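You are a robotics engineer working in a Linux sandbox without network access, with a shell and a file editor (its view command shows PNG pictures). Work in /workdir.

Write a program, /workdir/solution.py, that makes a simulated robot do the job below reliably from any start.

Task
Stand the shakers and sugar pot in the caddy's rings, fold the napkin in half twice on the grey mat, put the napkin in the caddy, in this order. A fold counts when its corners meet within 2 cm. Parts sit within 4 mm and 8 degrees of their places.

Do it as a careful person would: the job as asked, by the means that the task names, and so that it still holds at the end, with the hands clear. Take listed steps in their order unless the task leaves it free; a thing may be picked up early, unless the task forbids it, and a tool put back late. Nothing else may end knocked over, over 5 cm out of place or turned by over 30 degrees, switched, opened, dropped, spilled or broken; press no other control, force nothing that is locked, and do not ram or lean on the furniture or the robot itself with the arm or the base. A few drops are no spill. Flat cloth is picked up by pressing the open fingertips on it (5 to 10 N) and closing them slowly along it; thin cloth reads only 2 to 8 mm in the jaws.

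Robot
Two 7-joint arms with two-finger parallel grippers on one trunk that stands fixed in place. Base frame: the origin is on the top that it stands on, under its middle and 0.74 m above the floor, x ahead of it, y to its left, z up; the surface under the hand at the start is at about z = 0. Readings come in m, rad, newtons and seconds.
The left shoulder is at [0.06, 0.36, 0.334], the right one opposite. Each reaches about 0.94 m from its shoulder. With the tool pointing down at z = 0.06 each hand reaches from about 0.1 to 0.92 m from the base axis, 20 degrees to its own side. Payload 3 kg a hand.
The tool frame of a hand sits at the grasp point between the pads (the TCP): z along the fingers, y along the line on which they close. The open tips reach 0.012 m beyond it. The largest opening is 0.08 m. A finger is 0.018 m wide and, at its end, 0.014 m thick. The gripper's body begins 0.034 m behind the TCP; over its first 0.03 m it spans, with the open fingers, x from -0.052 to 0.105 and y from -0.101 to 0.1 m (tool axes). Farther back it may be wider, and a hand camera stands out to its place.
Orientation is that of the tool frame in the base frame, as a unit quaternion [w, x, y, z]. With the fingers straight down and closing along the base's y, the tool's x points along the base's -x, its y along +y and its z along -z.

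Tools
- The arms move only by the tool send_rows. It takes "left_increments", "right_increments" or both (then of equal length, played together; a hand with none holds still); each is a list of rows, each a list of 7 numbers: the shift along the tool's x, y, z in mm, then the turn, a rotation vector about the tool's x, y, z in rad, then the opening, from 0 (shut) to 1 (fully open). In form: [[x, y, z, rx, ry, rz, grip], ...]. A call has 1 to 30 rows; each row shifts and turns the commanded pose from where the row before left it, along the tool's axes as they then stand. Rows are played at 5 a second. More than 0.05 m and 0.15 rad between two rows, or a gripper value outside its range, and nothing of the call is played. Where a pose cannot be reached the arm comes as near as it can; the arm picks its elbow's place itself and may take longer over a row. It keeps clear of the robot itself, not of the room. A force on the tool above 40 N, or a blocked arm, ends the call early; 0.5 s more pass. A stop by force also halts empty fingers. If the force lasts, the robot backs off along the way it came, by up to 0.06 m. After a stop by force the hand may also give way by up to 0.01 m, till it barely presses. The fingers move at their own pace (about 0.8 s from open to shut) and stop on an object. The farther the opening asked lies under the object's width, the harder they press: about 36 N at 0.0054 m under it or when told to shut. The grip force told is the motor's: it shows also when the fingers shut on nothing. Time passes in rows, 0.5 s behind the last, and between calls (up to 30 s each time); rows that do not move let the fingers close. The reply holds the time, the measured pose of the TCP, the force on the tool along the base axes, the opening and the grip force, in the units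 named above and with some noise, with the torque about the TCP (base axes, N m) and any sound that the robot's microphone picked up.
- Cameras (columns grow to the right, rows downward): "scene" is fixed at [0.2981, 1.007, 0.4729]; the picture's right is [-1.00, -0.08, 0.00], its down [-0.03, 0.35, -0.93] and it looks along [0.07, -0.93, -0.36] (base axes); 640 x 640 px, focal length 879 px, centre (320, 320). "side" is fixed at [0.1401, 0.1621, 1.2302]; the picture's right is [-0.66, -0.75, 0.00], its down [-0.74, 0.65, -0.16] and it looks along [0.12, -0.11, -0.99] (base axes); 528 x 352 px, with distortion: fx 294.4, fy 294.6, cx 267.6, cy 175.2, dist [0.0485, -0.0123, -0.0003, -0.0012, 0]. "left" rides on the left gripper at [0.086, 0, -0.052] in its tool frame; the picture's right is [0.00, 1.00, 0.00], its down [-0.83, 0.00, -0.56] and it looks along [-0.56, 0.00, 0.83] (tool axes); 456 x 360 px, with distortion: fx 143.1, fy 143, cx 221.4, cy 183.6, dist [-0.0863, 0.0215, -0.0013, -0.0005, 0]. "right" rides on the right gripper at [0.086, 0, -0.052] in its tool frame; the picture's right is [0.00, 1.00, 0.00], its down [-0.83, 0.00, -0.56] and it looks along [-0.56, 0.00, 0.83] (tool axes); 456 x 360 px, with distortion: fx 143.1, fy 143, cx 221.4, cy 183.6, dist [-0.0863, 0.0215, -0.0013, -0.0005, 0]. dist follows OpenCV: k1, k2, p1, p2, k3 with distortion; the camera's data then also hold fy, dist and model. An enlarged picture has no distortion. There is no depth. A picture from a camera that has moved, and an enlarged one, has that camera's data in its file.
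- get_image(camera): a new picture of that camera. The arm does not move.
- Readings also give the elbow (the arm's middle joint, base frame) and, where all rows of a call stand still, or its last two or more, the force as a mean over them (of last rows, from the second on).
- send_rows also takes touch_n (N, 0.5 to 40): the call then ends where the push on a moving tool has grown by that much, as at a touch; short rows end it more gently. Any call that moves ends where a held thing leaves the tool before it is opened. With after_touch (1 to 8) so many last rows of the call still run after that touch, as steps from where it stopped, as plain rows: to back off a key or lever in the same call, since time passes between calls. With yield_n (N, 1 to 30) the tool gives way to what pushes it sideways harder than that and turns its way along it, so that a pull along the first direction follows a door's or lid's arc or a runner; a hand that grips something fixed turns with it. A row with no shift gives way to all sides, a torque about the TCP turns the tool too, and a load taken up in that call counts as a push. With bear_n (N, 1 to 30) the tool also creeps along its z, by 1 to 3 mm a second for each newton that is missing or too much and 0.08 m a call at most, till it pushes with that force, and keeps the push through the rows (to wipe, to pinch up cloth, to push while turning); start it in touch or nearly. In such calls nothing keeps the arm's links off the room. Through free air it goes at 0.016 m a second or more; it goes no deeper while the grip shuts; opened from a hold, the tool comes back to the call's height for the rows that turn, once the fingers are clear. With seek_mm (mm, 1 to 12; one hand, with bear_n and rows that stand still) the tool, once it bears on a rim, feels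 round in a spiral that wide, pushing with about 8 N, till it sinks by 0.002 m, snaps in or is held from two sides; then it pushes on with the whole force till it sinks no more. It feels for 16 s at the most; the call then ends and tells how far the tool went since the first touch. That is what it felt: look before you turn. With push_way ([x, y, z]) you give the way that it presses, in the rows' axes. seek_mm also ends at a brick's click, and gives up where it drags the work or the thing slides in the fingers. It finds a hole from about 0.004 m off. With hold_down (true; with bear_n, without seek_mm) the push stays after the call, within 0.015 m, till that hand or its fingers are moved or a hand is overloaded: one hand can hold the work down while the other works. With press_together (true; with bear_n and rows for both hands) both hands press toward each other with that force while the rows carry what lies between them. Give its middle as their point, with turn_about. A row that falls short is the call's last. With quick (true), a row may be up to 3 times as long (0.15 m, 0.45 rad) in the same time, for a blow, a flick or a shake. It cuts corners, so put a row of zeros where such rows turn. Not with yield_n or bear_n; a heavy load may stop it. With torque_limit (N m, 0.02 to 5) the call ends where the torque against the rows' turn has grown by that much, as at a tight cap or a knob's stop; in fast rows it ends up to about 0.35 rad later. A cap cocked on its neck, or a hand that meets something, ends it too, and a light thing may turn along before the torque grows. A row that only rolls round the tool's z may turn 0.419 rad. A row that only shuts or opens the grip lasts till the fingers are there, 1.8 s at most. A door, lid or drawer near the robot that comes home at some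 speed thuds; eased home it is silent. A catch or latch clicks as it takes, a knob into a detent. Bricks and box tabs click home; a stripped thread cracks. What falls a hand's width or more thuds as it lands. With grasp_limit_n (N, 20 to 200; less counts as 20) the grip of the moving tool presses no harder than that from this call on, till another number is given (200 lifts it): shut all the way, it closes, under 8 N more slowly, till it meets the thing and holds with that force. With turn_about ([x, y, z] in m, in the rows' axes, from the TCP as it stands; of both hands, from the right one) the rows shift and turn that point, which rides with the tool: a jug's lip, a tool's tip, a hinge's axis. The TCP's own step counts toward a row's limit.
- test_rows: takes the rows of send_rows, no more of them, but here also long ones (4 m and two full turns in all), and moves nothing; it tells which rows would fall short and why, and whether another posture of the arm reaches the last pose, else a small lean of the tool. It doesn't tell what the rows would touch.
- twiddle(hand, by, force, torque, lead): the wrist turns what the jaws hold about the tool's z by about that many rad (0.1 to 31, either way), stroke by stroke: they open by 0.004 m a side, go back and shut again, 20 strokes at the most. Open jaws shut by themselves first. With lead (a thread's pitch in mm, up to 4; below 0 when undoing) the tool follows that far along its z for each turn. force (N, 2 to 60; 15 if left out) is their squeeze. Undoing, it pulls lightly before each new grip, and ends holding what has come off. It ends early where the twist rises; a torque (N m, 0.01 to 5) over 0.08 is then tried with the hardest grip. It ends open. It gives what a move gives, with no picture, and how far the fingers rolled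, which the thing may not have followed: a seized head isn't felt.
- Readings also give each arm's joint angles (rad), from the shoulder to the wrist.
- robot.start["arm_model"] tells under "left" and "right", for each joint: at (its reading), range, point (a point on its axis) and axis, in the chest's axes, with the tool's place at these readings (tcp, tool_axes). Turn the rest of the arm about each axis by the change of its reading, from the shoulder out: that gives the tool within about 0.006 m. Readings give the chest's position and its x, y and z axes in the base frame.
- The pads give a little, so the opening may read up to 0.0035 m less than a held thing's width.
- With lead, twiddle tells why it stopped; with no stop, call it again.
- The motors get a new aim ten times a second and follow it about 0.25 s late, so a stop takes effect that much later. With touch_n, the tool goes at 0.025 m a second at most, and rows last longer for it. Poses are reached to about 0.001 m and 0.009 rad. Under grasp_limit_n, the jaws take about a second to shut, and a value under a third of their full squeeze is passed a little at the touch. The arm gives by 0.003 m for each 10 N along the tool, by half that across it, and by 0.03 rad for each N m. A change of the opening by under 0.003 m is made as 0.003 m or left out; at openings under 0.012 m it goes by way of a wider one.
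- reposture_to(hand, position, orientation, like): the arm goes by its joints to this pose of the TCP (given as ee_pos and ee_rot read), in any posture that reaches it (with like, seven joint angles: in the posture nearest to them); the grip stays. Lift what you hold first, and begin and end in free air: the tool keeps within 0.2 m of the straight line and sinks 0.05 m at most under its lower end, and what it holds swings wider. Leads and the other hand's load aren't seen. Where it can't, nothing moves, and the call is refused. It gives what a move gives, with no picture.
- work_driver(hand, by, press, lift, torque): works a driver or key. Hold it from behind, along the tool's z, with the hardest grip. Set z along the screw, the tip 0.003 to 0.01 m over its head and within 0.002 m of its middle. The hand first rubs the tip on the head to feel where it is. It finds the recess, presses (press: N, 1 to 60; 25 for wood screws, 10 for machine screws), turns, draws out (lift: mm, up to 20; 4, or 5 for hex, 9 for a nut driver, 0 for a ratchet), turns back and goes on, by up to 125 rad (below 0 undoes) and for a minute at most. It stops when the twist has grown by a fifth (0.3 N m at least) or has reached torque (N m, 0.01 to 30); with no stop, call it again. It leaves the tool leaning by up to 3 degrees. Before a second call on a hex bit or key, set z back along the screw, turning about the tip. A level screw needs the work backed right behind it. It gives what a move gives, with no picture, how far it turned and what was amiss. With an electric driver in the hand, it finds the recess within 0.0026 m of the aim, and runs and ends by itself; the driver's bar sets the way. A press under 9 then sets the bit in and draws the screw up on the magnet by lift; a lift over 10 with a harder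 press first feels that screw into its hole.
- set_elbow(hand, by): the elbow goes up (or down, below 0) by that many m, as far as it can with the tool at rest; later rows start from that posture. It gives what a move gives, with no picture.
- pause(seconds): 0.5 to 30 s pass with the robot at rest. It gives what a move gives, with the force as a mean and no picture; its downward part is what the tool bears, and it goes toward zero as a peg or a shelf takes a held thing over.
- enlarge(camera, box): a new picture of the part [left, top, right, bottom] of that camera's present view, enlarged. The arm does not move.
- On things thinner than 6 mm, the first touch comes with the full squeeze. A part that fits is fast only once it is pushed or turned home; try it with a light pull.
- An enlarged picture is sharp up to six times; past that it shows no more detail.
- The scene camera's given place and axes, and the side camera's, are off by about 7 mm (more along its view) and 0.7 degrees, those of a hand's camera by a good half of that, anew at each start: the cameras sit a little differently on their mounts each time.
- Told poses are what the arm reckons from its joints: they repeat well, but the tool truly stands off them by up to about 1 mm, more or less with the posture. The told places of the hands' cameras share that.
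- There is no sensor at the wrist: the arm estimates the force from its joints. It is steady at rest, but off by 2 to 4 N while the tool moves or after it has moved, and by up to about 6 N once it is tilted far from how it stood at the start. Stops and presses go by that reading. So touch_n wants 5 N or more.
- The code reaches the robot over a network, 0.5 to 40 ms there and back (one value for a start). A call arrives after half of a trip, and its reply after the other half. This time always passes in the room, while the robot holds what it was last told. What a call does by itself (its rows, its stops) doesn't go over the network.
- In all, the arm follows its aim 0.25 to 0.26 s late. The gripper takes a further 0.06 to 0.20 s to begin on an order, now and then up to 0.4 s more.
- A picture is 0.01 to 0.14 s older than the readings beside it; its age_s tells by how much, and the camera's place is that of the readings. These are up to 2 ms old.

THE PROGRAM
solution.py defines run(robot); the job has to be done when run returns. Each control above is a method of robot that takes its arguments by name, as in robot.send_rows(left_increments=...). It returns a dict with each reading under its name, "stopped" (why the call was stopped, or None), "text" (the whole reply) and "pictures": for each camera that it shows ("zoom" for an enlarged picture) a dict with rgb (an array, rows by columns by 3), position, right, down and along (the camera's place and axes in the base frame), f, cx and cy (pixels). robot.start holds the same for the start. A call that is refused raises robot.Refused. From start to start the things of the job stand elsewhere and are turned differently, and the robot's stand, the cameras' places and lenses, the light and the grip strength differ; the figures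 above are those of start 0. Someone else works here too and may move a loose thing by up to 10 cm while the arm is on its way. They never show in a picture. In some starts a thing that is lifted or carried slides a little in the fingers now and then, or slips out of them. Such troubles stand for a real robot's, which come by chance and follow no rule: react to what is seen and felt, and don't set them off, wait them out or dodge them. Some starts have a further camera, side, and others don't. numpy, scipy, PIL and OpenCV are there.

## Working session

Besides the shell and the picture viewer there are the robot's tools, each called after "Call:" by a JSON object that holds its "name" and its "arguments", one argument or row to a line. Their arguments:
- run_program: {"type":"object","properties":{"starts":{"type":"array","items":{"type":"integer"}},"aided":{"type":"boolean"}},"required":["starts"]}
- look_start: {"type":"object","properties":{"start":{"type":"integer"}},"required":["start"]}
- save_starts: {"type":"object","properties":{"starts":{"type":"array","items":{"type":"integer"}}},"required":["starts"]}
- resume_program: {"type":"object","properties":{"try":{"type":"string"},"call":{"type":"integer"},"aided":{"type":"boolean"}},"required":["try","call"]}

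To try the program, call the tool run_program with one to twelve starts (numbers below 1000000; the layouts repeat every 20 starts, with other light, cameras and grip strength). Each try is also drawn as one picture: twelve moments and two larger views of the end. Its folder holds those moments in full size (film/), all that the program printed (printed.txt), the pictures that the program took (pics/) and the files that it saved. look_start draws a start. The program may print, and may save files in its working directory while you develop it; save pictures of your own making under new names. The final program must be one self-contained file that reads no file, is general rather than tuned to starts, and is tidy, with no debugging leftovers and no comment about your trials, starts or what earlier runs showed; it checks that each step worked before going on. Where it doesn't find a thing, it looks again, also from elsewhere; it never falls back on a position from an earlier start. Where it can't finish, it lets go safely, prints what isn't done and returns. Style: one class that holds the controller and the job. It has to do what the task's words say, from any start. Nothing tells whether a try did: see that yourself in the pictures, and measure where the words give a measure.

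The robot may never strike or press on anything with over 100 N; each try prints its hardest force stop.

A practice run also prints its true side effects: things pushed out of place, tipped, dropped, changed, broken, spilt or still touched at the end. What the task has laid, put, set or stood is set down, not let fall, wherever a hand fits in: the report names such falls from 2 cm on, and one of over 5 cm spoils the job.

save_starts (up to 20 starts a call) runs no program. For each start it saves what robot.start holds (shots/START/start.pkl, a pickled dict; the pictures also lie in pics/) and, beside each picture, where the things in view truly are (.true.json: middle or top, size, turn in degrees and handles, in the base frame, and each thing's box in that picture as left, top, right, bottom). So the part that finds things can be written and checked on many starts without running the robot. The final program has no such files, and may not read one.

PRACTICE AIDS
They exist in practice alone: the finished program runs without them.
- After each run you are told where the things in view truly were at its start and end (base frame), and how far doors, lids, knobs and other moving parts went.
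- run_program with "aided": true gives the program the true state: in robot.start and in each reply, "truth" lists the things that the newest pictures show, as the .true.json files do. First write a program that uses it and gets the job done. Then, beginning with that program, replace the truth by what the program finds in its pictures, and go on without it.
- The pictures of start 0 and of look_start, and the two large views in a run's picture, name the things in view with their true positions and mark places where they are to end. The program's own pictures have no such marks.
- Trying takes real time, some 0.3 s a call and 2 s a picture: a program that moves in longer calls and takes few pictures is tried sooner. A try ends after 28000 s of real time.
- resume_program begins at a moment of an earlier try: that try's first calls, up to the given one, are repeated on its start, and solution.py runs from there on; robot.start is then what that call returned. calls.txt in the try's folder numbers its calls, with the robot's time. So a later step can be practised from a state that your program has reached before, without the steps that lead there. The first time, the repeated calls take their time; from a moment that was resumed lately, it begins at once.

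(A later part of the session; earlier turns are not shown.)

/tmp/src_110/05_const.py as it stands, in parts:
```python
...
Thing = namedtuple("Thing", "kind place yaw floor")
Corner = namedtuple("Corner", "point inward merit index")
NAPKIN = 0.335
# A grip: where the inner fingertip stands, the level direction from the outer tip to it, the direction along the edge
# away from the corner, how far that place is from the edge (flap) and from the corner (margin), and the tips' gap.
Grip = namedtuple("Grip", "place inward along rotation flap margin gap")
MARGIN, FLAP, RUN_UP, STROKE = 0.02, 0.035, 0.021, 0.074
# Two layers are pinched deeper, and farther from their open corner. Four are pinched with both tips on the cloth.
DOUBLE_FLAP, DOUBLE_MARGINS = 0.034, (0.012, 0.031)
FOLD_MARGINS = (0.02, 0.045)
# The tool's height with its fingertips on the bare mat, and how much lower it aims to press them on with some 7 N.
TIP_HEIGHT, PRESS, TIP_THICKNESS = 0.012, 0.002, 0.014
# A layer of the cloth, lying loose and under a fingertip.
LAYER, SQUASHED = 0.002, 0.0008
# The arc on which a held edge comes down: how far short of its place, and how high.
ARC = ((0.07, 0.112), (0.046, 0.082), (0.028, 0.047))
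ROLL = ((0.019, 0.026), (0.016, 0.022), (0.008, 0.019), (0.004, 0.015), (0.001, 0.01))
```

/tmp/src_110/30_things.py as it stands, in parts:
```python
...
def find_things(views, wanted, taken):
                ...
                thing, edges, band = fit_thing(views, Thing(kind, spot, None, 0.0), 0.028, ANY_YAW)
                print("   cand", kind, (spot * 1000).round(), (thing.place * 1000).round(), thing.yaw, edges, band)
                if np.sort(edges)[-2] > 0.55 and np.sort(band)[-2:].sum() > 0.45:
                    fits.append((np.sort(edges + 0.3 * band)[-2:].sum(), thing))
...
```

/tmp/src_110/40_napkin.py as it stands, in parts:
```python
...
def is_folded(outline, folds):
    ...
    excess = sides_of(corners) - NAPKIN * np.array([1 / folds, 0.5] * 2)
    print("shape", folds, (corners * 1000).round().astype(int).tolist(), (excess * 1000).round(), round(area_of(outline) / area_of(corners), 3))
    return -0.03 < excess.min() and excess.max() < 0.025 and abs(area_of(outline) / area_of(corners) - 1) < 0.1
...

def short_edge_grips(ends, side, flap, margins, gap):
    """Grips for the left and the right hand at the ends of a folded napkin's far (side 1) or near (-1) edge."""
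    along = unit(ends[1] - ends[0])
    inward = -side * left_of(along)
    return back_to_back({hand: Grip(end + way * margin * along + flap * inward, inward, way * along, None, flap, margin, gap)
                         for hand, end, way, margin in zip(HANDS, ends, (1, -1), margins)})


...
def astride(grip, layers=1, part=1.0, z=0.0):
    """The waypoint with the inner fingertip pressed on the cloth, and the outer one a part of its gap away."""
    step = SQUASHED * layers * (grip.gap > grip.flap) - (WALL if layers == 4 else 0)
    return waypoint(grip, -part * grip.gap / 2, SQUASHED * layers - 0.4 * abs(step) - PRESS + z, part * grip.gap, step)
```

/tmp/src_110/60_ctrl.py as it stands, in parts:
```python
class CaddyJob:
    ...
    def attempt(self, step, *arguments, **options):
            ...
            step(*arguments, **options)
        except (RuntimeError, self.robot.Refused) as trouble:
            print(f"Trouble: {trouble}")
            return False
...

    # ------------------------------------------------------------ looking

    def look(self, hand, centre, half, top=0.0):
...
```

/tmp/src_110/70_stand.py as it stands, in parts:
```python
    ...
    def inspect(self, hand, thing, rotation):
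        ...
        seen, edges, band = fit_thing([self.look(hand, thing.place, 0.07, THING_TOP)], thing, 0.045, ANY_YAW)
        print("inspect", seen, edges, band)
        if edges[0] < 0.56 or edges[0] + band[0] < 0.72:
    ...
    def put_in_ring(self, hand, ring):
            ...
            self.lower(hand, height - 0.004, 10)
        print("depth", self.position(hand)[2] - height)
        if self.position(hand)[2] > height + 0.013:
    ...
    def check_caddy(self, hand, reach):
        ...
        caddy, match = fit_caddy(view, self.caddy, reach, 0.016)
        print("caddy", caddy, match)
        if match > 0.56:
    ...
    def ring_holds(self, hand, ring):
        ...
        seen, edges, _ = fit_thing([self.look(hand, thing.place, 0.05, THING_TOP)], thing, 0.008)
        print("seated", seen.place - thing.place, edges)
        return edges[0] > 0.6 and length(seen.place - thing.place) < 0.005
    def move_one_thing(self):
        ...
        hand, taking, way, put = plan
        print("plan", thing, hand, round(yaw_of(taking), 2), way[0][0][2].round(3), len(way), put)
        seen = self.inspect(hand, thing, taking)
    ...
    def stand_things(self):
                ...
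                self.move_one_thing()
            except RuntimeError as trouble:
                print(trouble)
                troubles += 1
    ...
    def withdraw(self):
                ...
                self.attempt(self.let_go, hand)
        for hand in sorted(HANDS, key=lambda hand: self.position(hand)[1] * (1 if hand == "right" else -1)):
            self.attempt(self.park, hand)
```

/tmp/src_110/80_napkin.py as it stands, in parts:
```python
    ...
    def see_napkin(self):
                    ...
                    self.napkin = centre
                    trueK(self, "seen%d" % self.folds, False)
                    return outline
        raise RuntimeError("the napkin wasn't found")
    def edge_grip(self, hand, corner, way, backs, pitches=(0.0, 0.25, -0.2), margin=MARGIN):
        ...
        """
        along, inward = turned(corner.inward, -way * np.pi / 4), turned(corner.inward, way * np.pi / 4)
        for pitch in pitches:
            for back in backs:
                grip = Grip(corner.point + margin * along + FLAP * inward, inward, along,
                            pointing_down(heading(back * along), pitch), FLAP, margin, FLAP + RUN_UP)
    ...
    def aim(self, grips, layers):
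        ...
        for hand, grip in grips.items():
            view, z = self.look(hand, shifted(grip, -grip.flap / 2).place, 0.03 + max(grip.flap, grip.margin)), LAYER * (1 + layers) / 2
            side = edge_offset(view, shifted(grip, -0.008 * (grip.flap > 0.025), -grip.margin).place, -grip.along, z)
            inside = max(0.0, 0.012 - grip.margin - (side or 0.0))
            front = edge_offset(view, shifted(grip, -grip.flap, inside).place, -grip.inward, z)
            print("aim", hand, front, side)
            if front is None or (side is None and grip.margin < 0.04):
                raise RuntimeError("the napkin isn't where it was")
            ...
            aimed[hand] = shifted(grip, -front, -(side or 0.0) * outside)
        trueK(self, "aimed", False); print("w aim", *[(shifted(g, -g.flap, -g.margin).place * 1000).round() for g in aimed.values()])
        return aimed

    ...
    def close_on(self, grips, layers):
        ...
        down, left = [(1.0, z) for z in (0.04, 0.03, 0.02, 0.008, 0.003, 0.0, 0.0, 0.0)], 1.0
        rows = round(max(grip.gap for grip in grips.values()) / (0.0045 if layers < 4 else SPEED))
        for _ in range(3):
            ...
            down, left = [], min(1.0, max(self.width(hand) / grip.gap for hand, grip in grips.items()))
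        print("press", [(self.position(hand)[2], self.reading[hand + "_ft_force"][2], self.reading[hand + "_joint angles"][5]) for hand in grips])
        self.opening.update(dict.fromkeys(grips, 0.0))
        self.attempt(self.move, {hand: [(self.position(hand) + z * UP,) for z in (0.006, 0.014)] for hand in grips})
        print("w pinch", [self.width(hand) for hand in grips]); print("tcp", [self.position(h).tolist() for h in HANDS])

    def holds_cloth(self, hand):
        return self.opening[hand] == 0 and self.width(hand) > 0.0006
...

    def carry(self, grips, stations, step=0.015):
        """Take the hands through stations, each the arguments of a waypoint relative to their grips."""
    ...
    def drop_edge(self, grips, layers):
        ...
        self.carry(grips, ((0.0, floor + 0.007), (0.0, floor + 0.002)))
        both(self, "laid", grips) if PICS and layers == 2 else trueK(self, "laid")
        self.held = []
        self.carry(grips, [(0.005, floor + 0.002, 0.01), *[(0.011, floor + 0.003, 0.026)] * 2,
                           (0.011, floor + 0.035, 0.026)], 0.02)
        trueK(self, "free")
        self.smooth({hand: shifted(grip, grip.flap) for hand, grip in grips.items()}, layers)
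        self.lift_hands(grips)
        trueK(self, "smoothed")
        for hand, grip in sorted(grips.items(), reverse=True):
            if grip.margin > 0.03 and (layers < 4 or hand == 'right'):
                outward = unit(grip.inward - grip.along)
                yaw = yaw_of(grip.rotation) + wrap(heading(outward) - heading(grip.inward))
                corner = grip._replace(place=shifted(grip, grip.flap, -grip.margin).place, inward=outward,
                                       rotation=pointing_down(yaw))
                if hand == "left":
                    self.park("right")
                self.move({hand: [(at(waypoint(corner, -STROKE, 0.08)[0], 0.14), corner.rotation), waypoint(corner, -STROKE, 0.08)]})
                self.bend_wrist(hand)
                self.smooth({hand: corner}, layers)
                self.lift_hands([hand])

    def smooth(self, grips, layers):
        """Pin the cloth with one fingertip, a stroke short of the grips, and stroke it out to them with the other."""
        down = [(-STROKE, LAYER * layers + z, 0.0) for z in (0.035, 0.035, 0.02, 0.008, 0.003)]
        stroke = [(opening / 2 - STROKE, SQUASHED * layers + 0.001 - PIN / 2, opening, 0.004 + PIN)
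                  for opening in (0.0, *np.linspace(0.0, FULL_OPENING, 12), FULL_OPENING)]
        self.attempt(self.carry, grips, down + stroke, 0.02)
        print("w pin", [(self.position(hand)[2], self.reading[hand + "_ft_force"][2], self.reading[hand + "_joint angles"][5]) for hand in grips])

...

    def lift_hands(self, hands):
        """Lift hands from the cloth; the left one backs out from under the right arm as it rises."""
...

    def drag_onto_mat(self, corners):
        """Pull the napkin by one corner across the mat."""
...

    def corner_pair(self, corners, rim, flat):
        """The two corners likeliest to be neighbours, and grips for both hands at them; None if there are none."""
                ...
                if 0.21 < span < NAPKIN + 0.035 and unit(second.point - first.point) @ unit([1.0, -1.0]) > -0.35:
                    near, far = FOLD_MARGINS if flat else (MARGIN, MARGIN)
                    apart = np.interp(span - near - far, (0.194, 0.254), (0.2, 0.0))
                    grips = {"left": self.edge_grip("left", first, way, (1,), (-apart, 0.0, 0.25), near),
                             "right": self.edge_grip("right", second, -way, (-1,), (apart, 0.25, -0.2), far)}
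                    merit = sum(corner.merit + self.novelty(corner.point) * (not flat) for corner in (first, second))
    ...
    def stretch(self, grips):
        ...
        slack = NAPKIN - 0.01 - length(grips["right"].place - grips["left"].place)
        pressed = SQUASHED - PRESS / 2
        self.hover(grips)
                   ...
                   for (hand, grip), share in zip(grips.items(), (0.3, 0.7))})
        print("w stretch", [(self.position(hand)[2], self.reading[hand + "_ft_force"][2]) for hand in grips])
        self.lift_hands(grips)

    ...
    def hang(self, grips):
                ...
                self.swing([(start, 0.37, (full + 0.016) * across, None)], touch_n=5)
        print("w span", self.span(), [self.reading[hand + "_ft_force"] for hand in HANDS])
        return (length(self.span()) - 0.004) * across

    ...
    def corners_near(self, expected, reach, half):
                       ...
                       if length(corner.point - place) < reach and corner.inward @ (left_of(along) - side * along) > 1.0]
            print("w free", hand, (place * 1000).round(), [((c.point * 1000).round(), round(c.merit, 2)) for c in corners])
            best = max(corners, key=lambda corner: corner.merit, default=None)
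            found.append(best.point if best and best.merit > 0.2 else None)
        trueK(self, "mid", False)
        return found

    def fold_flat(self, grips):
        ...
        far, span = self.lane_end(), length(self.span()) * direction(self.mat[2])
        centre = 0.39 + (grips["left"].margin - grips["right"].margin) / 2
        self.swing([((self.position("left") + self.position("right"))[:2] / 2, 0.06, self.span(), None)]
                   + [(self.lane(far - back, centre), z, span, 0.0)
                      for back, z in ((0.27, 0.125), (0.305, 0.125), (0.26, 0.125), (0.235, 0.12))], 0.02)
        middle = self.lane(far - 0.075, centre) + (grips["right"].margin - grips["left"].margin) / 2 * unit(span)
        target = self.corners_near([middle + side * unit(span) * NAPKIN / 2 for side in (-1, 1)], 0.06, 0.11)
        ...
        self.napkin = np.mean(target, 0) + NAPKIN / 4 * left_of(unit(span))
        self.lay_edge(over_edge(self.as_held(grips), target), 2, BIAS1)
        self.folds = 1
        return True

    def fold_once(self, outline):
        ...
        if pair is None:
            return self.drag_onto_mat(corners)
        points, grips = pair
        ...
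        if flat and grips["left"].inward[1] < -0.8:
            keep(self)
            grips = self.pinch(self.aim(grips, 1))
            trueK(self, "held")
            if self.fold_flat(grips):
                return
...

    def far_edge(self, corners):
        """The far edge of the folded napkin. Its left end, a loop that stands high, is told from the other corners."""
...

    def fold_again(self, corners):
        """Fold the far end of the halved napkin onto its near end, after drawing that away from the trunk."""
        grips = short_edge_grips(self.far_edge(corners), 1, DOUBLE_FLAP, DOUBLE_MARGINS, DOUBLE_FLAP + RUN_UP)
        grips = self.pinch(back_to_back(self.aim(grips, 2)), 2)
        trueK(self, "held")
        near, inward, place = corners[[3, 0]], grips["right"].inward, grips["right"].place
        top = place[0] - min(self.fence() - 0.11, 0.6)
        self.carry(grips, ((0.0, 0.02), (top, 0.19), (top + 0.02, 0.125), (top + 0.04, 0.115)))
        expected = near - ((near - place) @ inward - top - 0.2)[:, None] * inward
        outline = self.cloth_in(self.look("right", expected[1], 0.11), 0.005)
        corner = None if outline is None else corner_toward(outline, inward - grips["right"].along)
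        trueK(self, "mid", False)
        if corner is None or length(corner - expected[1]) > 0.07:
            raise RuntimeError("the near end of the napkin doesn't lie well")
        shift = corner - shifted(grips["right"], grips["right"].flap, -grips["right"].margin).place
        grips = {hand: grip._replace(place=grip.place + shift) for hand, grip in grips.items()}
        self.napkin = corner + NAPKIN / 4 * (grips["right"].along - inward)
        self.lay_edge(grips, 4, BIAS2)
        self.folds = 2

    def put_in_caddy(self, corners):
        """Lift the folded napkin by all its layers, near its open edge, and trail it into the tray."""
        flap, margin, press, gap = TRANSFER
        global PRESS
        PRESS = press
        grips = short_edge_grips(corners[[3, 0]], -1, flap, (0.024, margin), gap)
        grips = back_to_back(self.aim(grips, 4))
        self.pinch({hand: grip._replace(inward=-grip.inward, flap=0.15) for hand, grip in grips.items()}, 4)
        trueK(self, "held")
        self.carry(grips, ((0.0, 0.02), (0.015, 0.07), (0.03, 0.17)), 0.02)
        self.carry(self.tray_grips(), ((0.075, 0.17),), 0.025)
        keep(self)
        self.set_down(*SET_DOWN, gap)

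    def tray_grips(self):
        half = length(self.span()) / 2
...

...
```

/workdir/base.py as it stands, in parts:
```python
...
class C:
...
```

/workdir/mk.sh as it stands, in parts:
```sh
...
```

```bash
cd /workdir && python3 - <<'EOF'
import re
def sub(path, old, new, count=1):
    s = open(path).read()
    assert s.count(old) >= 1, (path, old)
    open(path, 'w').write(s.replace(old, new) if count == 0 else s.replace(old, new, count))

# constants
s = open('src/05_const.py').read()
i = s.index('Corner = namedtuple')
s = s[:i] + '''Corner = namedtuple("Corner", "point inward merit index")
NAPKIN = 0.335
# A grip: where the inner fingertip stands, the level direction from the outer tip to it, the direction along the edge
# away from the corner, how far that place is from the edge (flap) and from the corner (margin), and the tips' gap.
Grip = namedtuple("Grip", "place inward along rotation flap margin gap")
MARGIN, FLAP, RUN_UP, STROKE = 0.02, 0.035, 0.021, 0.074
SLIDE_MARGIN, FOLD_MARGIN, DOUBLE_MARGINS, DOUBLE_FLAP, SPINE_FLAP = 0.025, 0.04, (0.022, 0.031), 0.036, 0.04
# The tool's height with its fingertips on the bare mat, and how much lower it aims to press on so many layers.
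TIP_HEIGHT, TIP_THICKNESS, PRESS = 0.012, 0.014, {1: 0.002, 2: 0.002, 4: 0.003}
# A layer of the cloth, lying loose and under a fingertip.
LAYER, SQUASHED = 0.002, 0.0008
# For each fold, the arc on which the held edge comes down: how far short of its place, and how high.
LANDINGS = (((0.115, 0.1), (0.085, 0.07), (0.058, 0.043), (0.036, 0.026), (0.026, 0.022), (0.016, 0.019),
             (0.007, 0.015), (0.001, 0.01)),
            ((0.07, 0.112), (0.046, 0.082), (0.028, 0.047), (0.019, 0.026), (0.016, 0.022), (0.008, 0.019),
             (0.004, 0.015), (0.001, 0.01)))
# For each fold, how much farther and inward the hands go, for the cloth that the pinch and the fold take up.
ALLOWANCES = ({"left": (0.018, -0.007), "right": (0.008, 0.003)}, {"left": (0.011, -0.001), "right": (0.008, 0.001)})
'''
open('src/05_const.py', 'w').write(s)

sub('src/40_napkin.py', '''    step = SQUASHED * layers * (grip.gap > grip.flap) - (WALL if layers == 4 else 0)
    return waypoint(grip, -part * grip.gap / 2, SQUASHED * layers - 0.4 * abs(step) - PRESS + z, part * grip.gap, step)''',
'''    step = SQUASHED * layers
    return waypoint(grip, -part * grip.gap / 2, 0.6 * step - PRESS[layers] + z, part * grip.gap, step)''')
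sub('src/40_napkin.py', '''round(area_of(outline) / area_of(corners), 3))''', '''round(area_of(outline) / area_of(corners), 3))  #D''')
sub('src/40_napkin.py', '''def short_edge_grips(ends, side, flap, margins, gap):
    """Grips for the left and the right hand at the ends of a folded napkin's far (side 1) or near (-1) edge."""
    along = unit(ends[1] - ends[0])
    inward = -side * left_of(along)
    return back_to_back({hand: Grip(end + way * margin * along + flap * inward, inward, way * along, None, flap, margin, gap)
                         for hand, end, way, margin in zip(HANDS, ends, (1, -1), margins)})
''', '''def far_edge_grips(corners):
    """Grips at the far edge of the halved napkin. Its left end, a loop that stands high, is told from the other corners."""
    left = corners[1] + corners[3] - corners[0]
    ends = (left + (corners[2] - left) * [0.4, 1.0], corners[1])
    along = unit(ends[1] - ends[0])
    inward = -left_of(along)
    return back_to_back({hand: Grip(end + way * margin * along + DOUBLE_FLAP * inward, inward, way * along, None,
                                    DOUBLE_FLAP, margin, DOUBLE_FLAP + RUN_UP)
                         for hand, end, way, margin in zip(HANDS, ends, (1, -1), DOUBLE_MARGINS)})


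def spine_grip(corners):
    """A grip on all layers of the twice folded napkin, at the middle of its left edge."""
    along = unit(corners[2] - corners[3])
    return Grip(corners[2:].mean(0) - SPINE_FLAP * left_of(along), -left_of(along), along,
                pointing_down(heading(along)), SPINE_FLAP, NAPKIN / 4, SPINE_FLAP + RUN_UP)
''')
sub('src/30_things.py', 'thing.yaw, edges, band)\n', 'thing.yaw, edges, band)  #D\n')
for old in ('print("inspect", seen, edges, band)', 'print("depth", self.position(hand)[2] - height)', 'print("caddy", caddy, match)',
            'print("seated", seen.place - thing.place, edges)', 'len(way), put)'):
    sub('src/70_stand.py', old + '\n', old + '  #D\n')

s = open('src/80_napkin.py').read()
def cut(a, b, new):
    global s
    i = s.index(a); j = s.index(b, i) if b else len(s)
    s = s[:i] + new + s[j:]
def rep(a, b):
    global s
    assert a in s, a
    s = s.replace(a, b, 1)
rep('trueK(self, "seen%d" % self.folds, False)\n', 'trueK(self, "seen%d" % self.folds, False)  #D\n')
rep('''        along, inward = turned(corner.inward, -way * np.pi / 4), turned(corner.inward, way * np.pi / 4)
''', '''        along, inward = turned(corner.inward, -way * np.pi / 4), turned(corner.inward, way * np.pi / 4)
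        if corner.point[1] < self.on_mat(0.0, self.mat[4] - 0.04)[1]:
            return None
''')
cut('            view, z = self.look(hand, shifted(grip', '            side = edge', '''            view = self.look(hand, shifted(grip, -grip.flap / 2).place, 0.03 + max(grip.flap, grip.margin))
            z = LAYER * (1 + layers) / 2
''')
rep('shifted(grip, -0.008 * (grip.flap > 0.025), -grip.margin)', 'shifted(grip, -0.008, -grip.margin)')
rep('print("aim", hand, front, side)\n', 'print("aim", hand, front, side)  #D\n')
rep('(side is None and grip.margin < 0.04)', '(side is None and grip.margin < FOLD_MARGIN)')
rep('for g in aimed.values()])\n', 'for g in aimed.values()])  #D\n')
rep('(0.0045 if layers < 4 else SPEED)', '0.0045')
rep('for hand in grips])\n        self.opening', 'for hand in grips])  #D\n        self.opening')
rep('for h in HANDS])\n\n    def holds', 'for h in HANDS])  #D\n\n    def holds')
rep('both(self, "laid", grips) if PICS and layers == 2 else trueK(self, "laid")\n', 'trueK(self, "laid")  #D\n')
rep('        trueK(self, "free")\n', '')
rep('        trueK(self, "smoothed")\n', '')
cut('        for hand, grip in sorted(grips.items(), reverse=True):', '    def smooth', '''        for hand, grip in sorted(grips.items(), reverse=True):
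            if grip.margin > 0.03:
                self.smooth_corner(hand, grip, layers)

    def smooth_corner(self, hand, grip, layers):
        """Stroke out the corner beside the place of a grip."""
        outward = unit(grip.inward - grip.along)
        yaw = yaw_of(grip.rotation) + wrap(heading(outward) - heading(grip.inward))
        corner = grip._replace(place=shifted(grip, grip.flap, -grip.margin).place, inward=outward,
                               rotation=pointing_down(yaw))
        if hand == "left":
            self.park("right")
        above = waypoint(corner, -STROKE, 0.08)
        self.move({hand: [(at(above[0], 0.14), corner.rotation), above]})
        self.bend_wrist(hand)
        self.smooth({hand: corner}, layers)
        self.lift_hands([hand])

''')
rep('SQUASHED * layers + 0.001 - PIN / 2, opening, 0.004 + PIN)', 'SQUASHED * layers + 0.00025, opening, 0.0055)')
cut('        print("w pin"', '    def lift_hands', '''
    def lay_edge(self, grips):
        """Make the next fold: bring the held edge down on the free one in an arc, and leave it there."""
        print("w at", *[(shifted(g, g.flap, -g.margin).place * 1000).round() for g in grips.values()])  #D
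        layers = 2 * 2 ** self.folds
        grips = {hand: shifted(grip, *ALLOWANCES[self.folds][hand]) for hand, grip in grips.items()}
        self.carry(grips, [(-short, LAYER * layers + z) for short, z in LANDINGS[self.folds]])
        self.folds += 1
        self.drop_edge(grips, layers)

''')
rep('''    def carry(self, grips, stations, step=0.015):''', '''    def carry(self, grips, stations, step=0.015):''')
cut('    def drag_onto_mat', '    def corner_pair', '''    def slide_across(self, corners):
        """Press the shut fingertips on a corner and slide the napkin by it to the other side of the mat."""
        beside = self.napkin[1] > self.on_mat(0.0, 0.0)[1]
        goals = [self.on_mat(0.535 - self.mat[0], 0.4), self.on_mat(-0.04, 0.42), self.on_mat(0.1, 0.1), self.on_mat(-0.08, 0.08)]
        goal = max(goals, key=lambda place: length(place - self.napkin))
        for corner in sorted(corners, key=lambda c: c.inward @ unit(goal - c.point) - c.merit - self.novelty(c.point)):
            for hand, way in ((hand, way) for hand in HANDS[::-1] for way in ((-1,) if beside else (-1, 1))):
                grip = self.edge_grip(hand, corner, way, (1, -1), margin=SLIDE_MARGIN)
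                if grip and self.reaches(hand, at(goal, 0.02), grip.rotation):
                    self.tried.append(corner.point)
                    self.park(OTHER[hand])
                    self.hover({hand: grip})
                    self.bend_wrist(hand)
                    grip = shifted(grip, -0.015)
                    self.carry({hand: grip}, [(0.0, z) for z in (0.06, 0.06, 0.04, 0.02, 0.008, 0.003, 0.0005, 0.0005)], 0.045)
                    way = [grip.place + (goal - grip.place) * [part ** 2, part] for part in np.linspace(0.2, 1, 5)]
                    self.move({hand: [waypoint(grip._replace(place=place), 0.0, 0.0005) for place in way]}, 0.02)
                    self.napkin, self.tried = goal - 0.2 * unit(goal - grip.place), []
                    self.lift_hands([hand])
                    return
        raise RuntimeError("no corner of the napkin can be reached")

''')
rep('''                    near, far = FOLD_MARGINS if flat else (MARGIN, MARGIN)
                    apart = np.interp(span - near - far, (0.194, 0.254), (0.2, 0.0))''', '''                    margin = FOLD_MARGIN if flat else MARGIN
                    apart = np.interp(span - 2 * margin, (0.194, 0.254), (0.2, 0.0))''')
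rep('(-apart, 0.0, 0.25), near)', '(-apart, 0.0, 0.25), margin)'); rep('(apart, 0.25, -0.2), far)', '(apart, 0.25, -0.2), margin)')
rep('SQUASHED - PRESS / 2', 'SQUASHED - PRESS[1] / 2')
rep('''        print("w stretch", [(self.position(hand)[2], self.reading[hand + "_ft_force"][2]) for hand in grips])\n''', '')
rep('for hand in HANDS])\n        return (length(self.span()) - 0.004)', 'for hand in HANDS])  #D\n        return (length(self.span()) - 0.004)')
rep('for c in corners])\n            best', 'for c in corners])  #D\n            best')
rep('trueK(self, "mid", False)\n        return found', 'trueK(self, "mid", False)  #D\n        return found')
rep('''        centre = 0.39 + (grips["left"].margin - grips["right"].margin) / 2\n''', '')
rep('self.lane(far - back, centre)', 'self.lane(far - back, 0.39)')
rep('''self.lane(far - 0.075, centre) + (grips["right"].margin - grips["left"].margin) / 2 * unit(span)''', 'self.lane(far - 0.075, 0.39)')
rep('''        self.lay_edge(over_edge(self.as_held(grips), target), 2, BIAS1)
        self.folds = 1
''', '''        self.lay_edge(over_edge(self.as_held(grips), target))
''')
rep('for c in corners])\n        pair', 'for c in corners])  #D\n        pair')
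rep('self.drag_onto_mat(corners)', 'self.slide_across(corners)')
rep('            keep(self)\n', '            keep(self)  #D\n')
rep('            trueK(self, "held")\n', '            trueK(self, "held")  #D\n')
cut('    def far_edge(', None, '''    def fold_again(self, corners):
        """Fold the far end of the halved napkin onto its near end, after drawing that away from the trunk."""
        grips = self.pinch(back_to_back(self.aim(far_edge_grips(corners), 2)), 2)
        trueK(self, "held")  #D
        right = grips["right"]
        top = right.place[0] - min(self.fence() - 0.11, 0.6)
        self.carry(grips, ((0.0, 0.02), (top, 0.19), (top + 0.02, 0.125), (top + 0.04, 0.115)))
        expected = corners[0] - ((corners[0] - right.place) @ right.inward - top - 0.2) * right.inward
        outline = self.cloth_in(self.look("right", expected, 0.11), 0.005)
        corner = None if outline is None else corner_toward(outline, right.inward - right.along)
        trueK(self, "mid", False)  #D
        if corner is None or length(corner - expected) > 0.07:
            raise RuntimeError("the near end of the napkin doesn't lie well")
        shift = corner - shifted(right, right.flap, -right.margin).place
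        self.napkin = corner + NAPKIN / 4 * (right.along - right.inward)
        self.lay_edge({hand: grip._replace(place=grip.place + shift) for hand, grip in grips.items()})

    def put_in_caddy(self, corners):
        """Pinch all layers at the napkin's closed edge and trail it low over the tray's wall."""
        self.park("right")
        self.hover({"left": spine_grip(corners)})
        view = self.look("left", corners.mean(0), 0.13)
        outline = self.cloth_in(view, 4 * LAYER)
        print("aim4", None if outline is None else ((quadrangle(outline) - corners) * 1000).round().tolist())  #D
        if outline is None or length(quadrangle(outline)[2:].mean(0) - corners[2:].mean(0)) > 0.02:
            raise RuntimeError("the napkin isn't where it was")
        grip = self.pinch({"left": spine_grip(corners)}, 4)["left"]
        trueK(self, "held")  #D
        end = grip._replace(place=in_frame(self.caddy, (0.002, 0.095 - grip.flap)),
                            inward=-left_of(direction(self.caddy[2])), rotation=pointing_down(self.caddy[2]))
        before = waypoint(end, 0.245, TRAIL)
        self.move({"left": [waypoint(grip, -0.01, 0.025), (at((grip.place + before[0][:2]) / 2, TRAIL),), before]}, 0.012)
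        self.check_hold()
        self.napkin = self.caddy[:2]
        self.carry({"left": end}, ((0.135, TRAIL), (0.075, 0.04), (0.01, 0.025), (0.0, 0.012), (0.0, CADDY_FLOOR + 0.004)), 0.012)
        trueK(self, "laid")  #D
        self.held, wide = [], grip.flap + 0.005
        self.attempt(self.carry, {"left": end}, [(-part * wide / 2, CADDY_FLOOR + 4 * SQUASHED - 0.002, part * wide)
                                                 for part in (0.0, *np.linspace(0, 1, 12), 1.0)])
        self.move({"left": [(self.position("left") + z * UP,) for z in (0.01, 0.03, 0.1)]}, 0.02)

    def in_caddy(self, outline):
        """Whether an outline is that of the folded napkin, lying within the tray's walls."""
        box = bounding_box(outline)
        reach = np.abs(turned(outline - self.caddy[:2], -self.caddy[2])).max()
        print("tray", box, reach, area_of(outline) / NAPKIN ** 2)  #D
        return reach < TRAY_HALF + 0.003 and area_of(outline) > max(0.14 * NAPKIN ** 2, 0.75 * box[3] * box[4])

    def release_cloth(self):
        """After a trouble: bring down what is still held of the napkin, let it go and take the hands away."""
        holding, self.held = [hand for hand in HANDS if self.holds_cloth(hand) and hand in self.held], []
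        if holding:
            self.attempt(self.move, {hand: [(at(self.position(hand), 0.04),)] for hand in holding}, touch_n=12)
            self.attempt(self.set_opening, dict.fromkeys(holding, 0.03))
        low = [hand for hand in HANDS if self.position(hand)[2] < CLEAR_HEIGHT - 0.01]
        if low:
            self.attempt(self.lift_hands, low)
        self.park_both()

    def serve_napkin(self):
        for _ in range(ROUNDS):
            try:
                outline = self.see_napkin()
                if self.folds == 2 and self.in_caddy(outline):
                    return
                if self.folds and not is_folded(outline, self.folds):
                    print("bad fold")  #D
                keep(self)  #D
                if self.folds == 0:
                    self.fold_once(outline)
                elif self.folds == 1:
                    self.fold_again(quadrangle(outline))
                else:
                    self.put_in_caddy(quadrangle(outline))
            except (RuntimeError, self.robot.Refused) as trouble:
                print(f"Trouble: {trouble}")
                self.release_cloth()
        raise RuntimeError("the napkin isn't folded and in the caddy")

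    # ------------------------------------------------------------ the job

    def do(self):
        try:
            self.find_workplace()
            self.stand_things()
            self.serve_napkin()
        except (RuntimeError, self.robot.Refused) as trouble:
            print(f"Not done: {trouble}")
        self.park_both()
''')
open('src/80_napkin.py', 'w').write(s)
sub('src/70_stand.py', '''        for hand in sorted(HANDS, key=lambda hand: self.position(hand)[1] * (1 if hand == "right" else -1)):
            self.attempt(self.park, hand)
''', '''        self.park_both()
''')
sub('src/70_stand.py', '''            except RuntimeError as trouble:
                print(trouble)''', '''            except (RuntimeError, self.robot.Refused) as trouble:
                print(f"Trouble: {trouble}")''')
sub('src/60_ctrl.py', '''    # ------------------------------------------------------------ looking
''', '''    def park_both(self):
        for hand in sorted(HANDS, key=lambda hand: self.position(hand)[1] * (1 if hand == "right" else -1)):
            self.attempt(self.park, hand)

    # ------------------------------------------------------------ looking
''')
open('src/05_const.py', 'a').write('TRAIL, ROUNDS = 0.045, 12\n')
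open('src/90_run.py', 'w').write('''

def run(robot):
    CaddyJob(robot).do()
''')
EOF
cat > mkfinal.sh <<'EOF'
cd /workdir; cat src/[0-9]*.py | grep -v '#D$' > final.py; cp final.py solution.py; python3 -m pyflakes solution.py; wc -l solution.py; awk 'length>120{print FILENAME": "FNR}' solution.py
EOF
cat > e.py <<'EOF'
@guarded
def run(robot):
    job = begin(robot); job.do(); trueK(job, "end")
EOF
sh mk.sh; sh mkfinal.sh; grep -n "trueK\|keep(\|print(" solution.py
```

```text
1489 solution.py
solution.py: 481
solution.py: 556
solution.py: 580
solution.py: 793
solution.py: 834
solution.py: 876
solution.py: 885
solution.py: 1255
solution.py: 1266
solution.py: 1356
solution.py: 1361
solution.py: 1432
solution.py: 1435
757:            print(f"Trouble: {trouble}")
1048:                print(f"Trouble: {trouble}")
1472:                print(f"Trouble: {trouble}")
1484:            print(f"Not done: {trouble}")
python3.13: No module named pyflakes
```

```bash
cd /workdir && sed -i "s/get_image(camera='side').get('truth')/get_image(camera='side' if 'side' in _R.start['pictures'] else 'scene').get('truth')/" dev.py && sh mk.sh && for k in $(seq 0 19); do ls shots/$k/pics | grep -c side.png; done | tr '\n' ' '
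```

```text
1 1 1 1 1 1 1 1 1 1 1 1 1 1 1 1 1 1 1 1 
```

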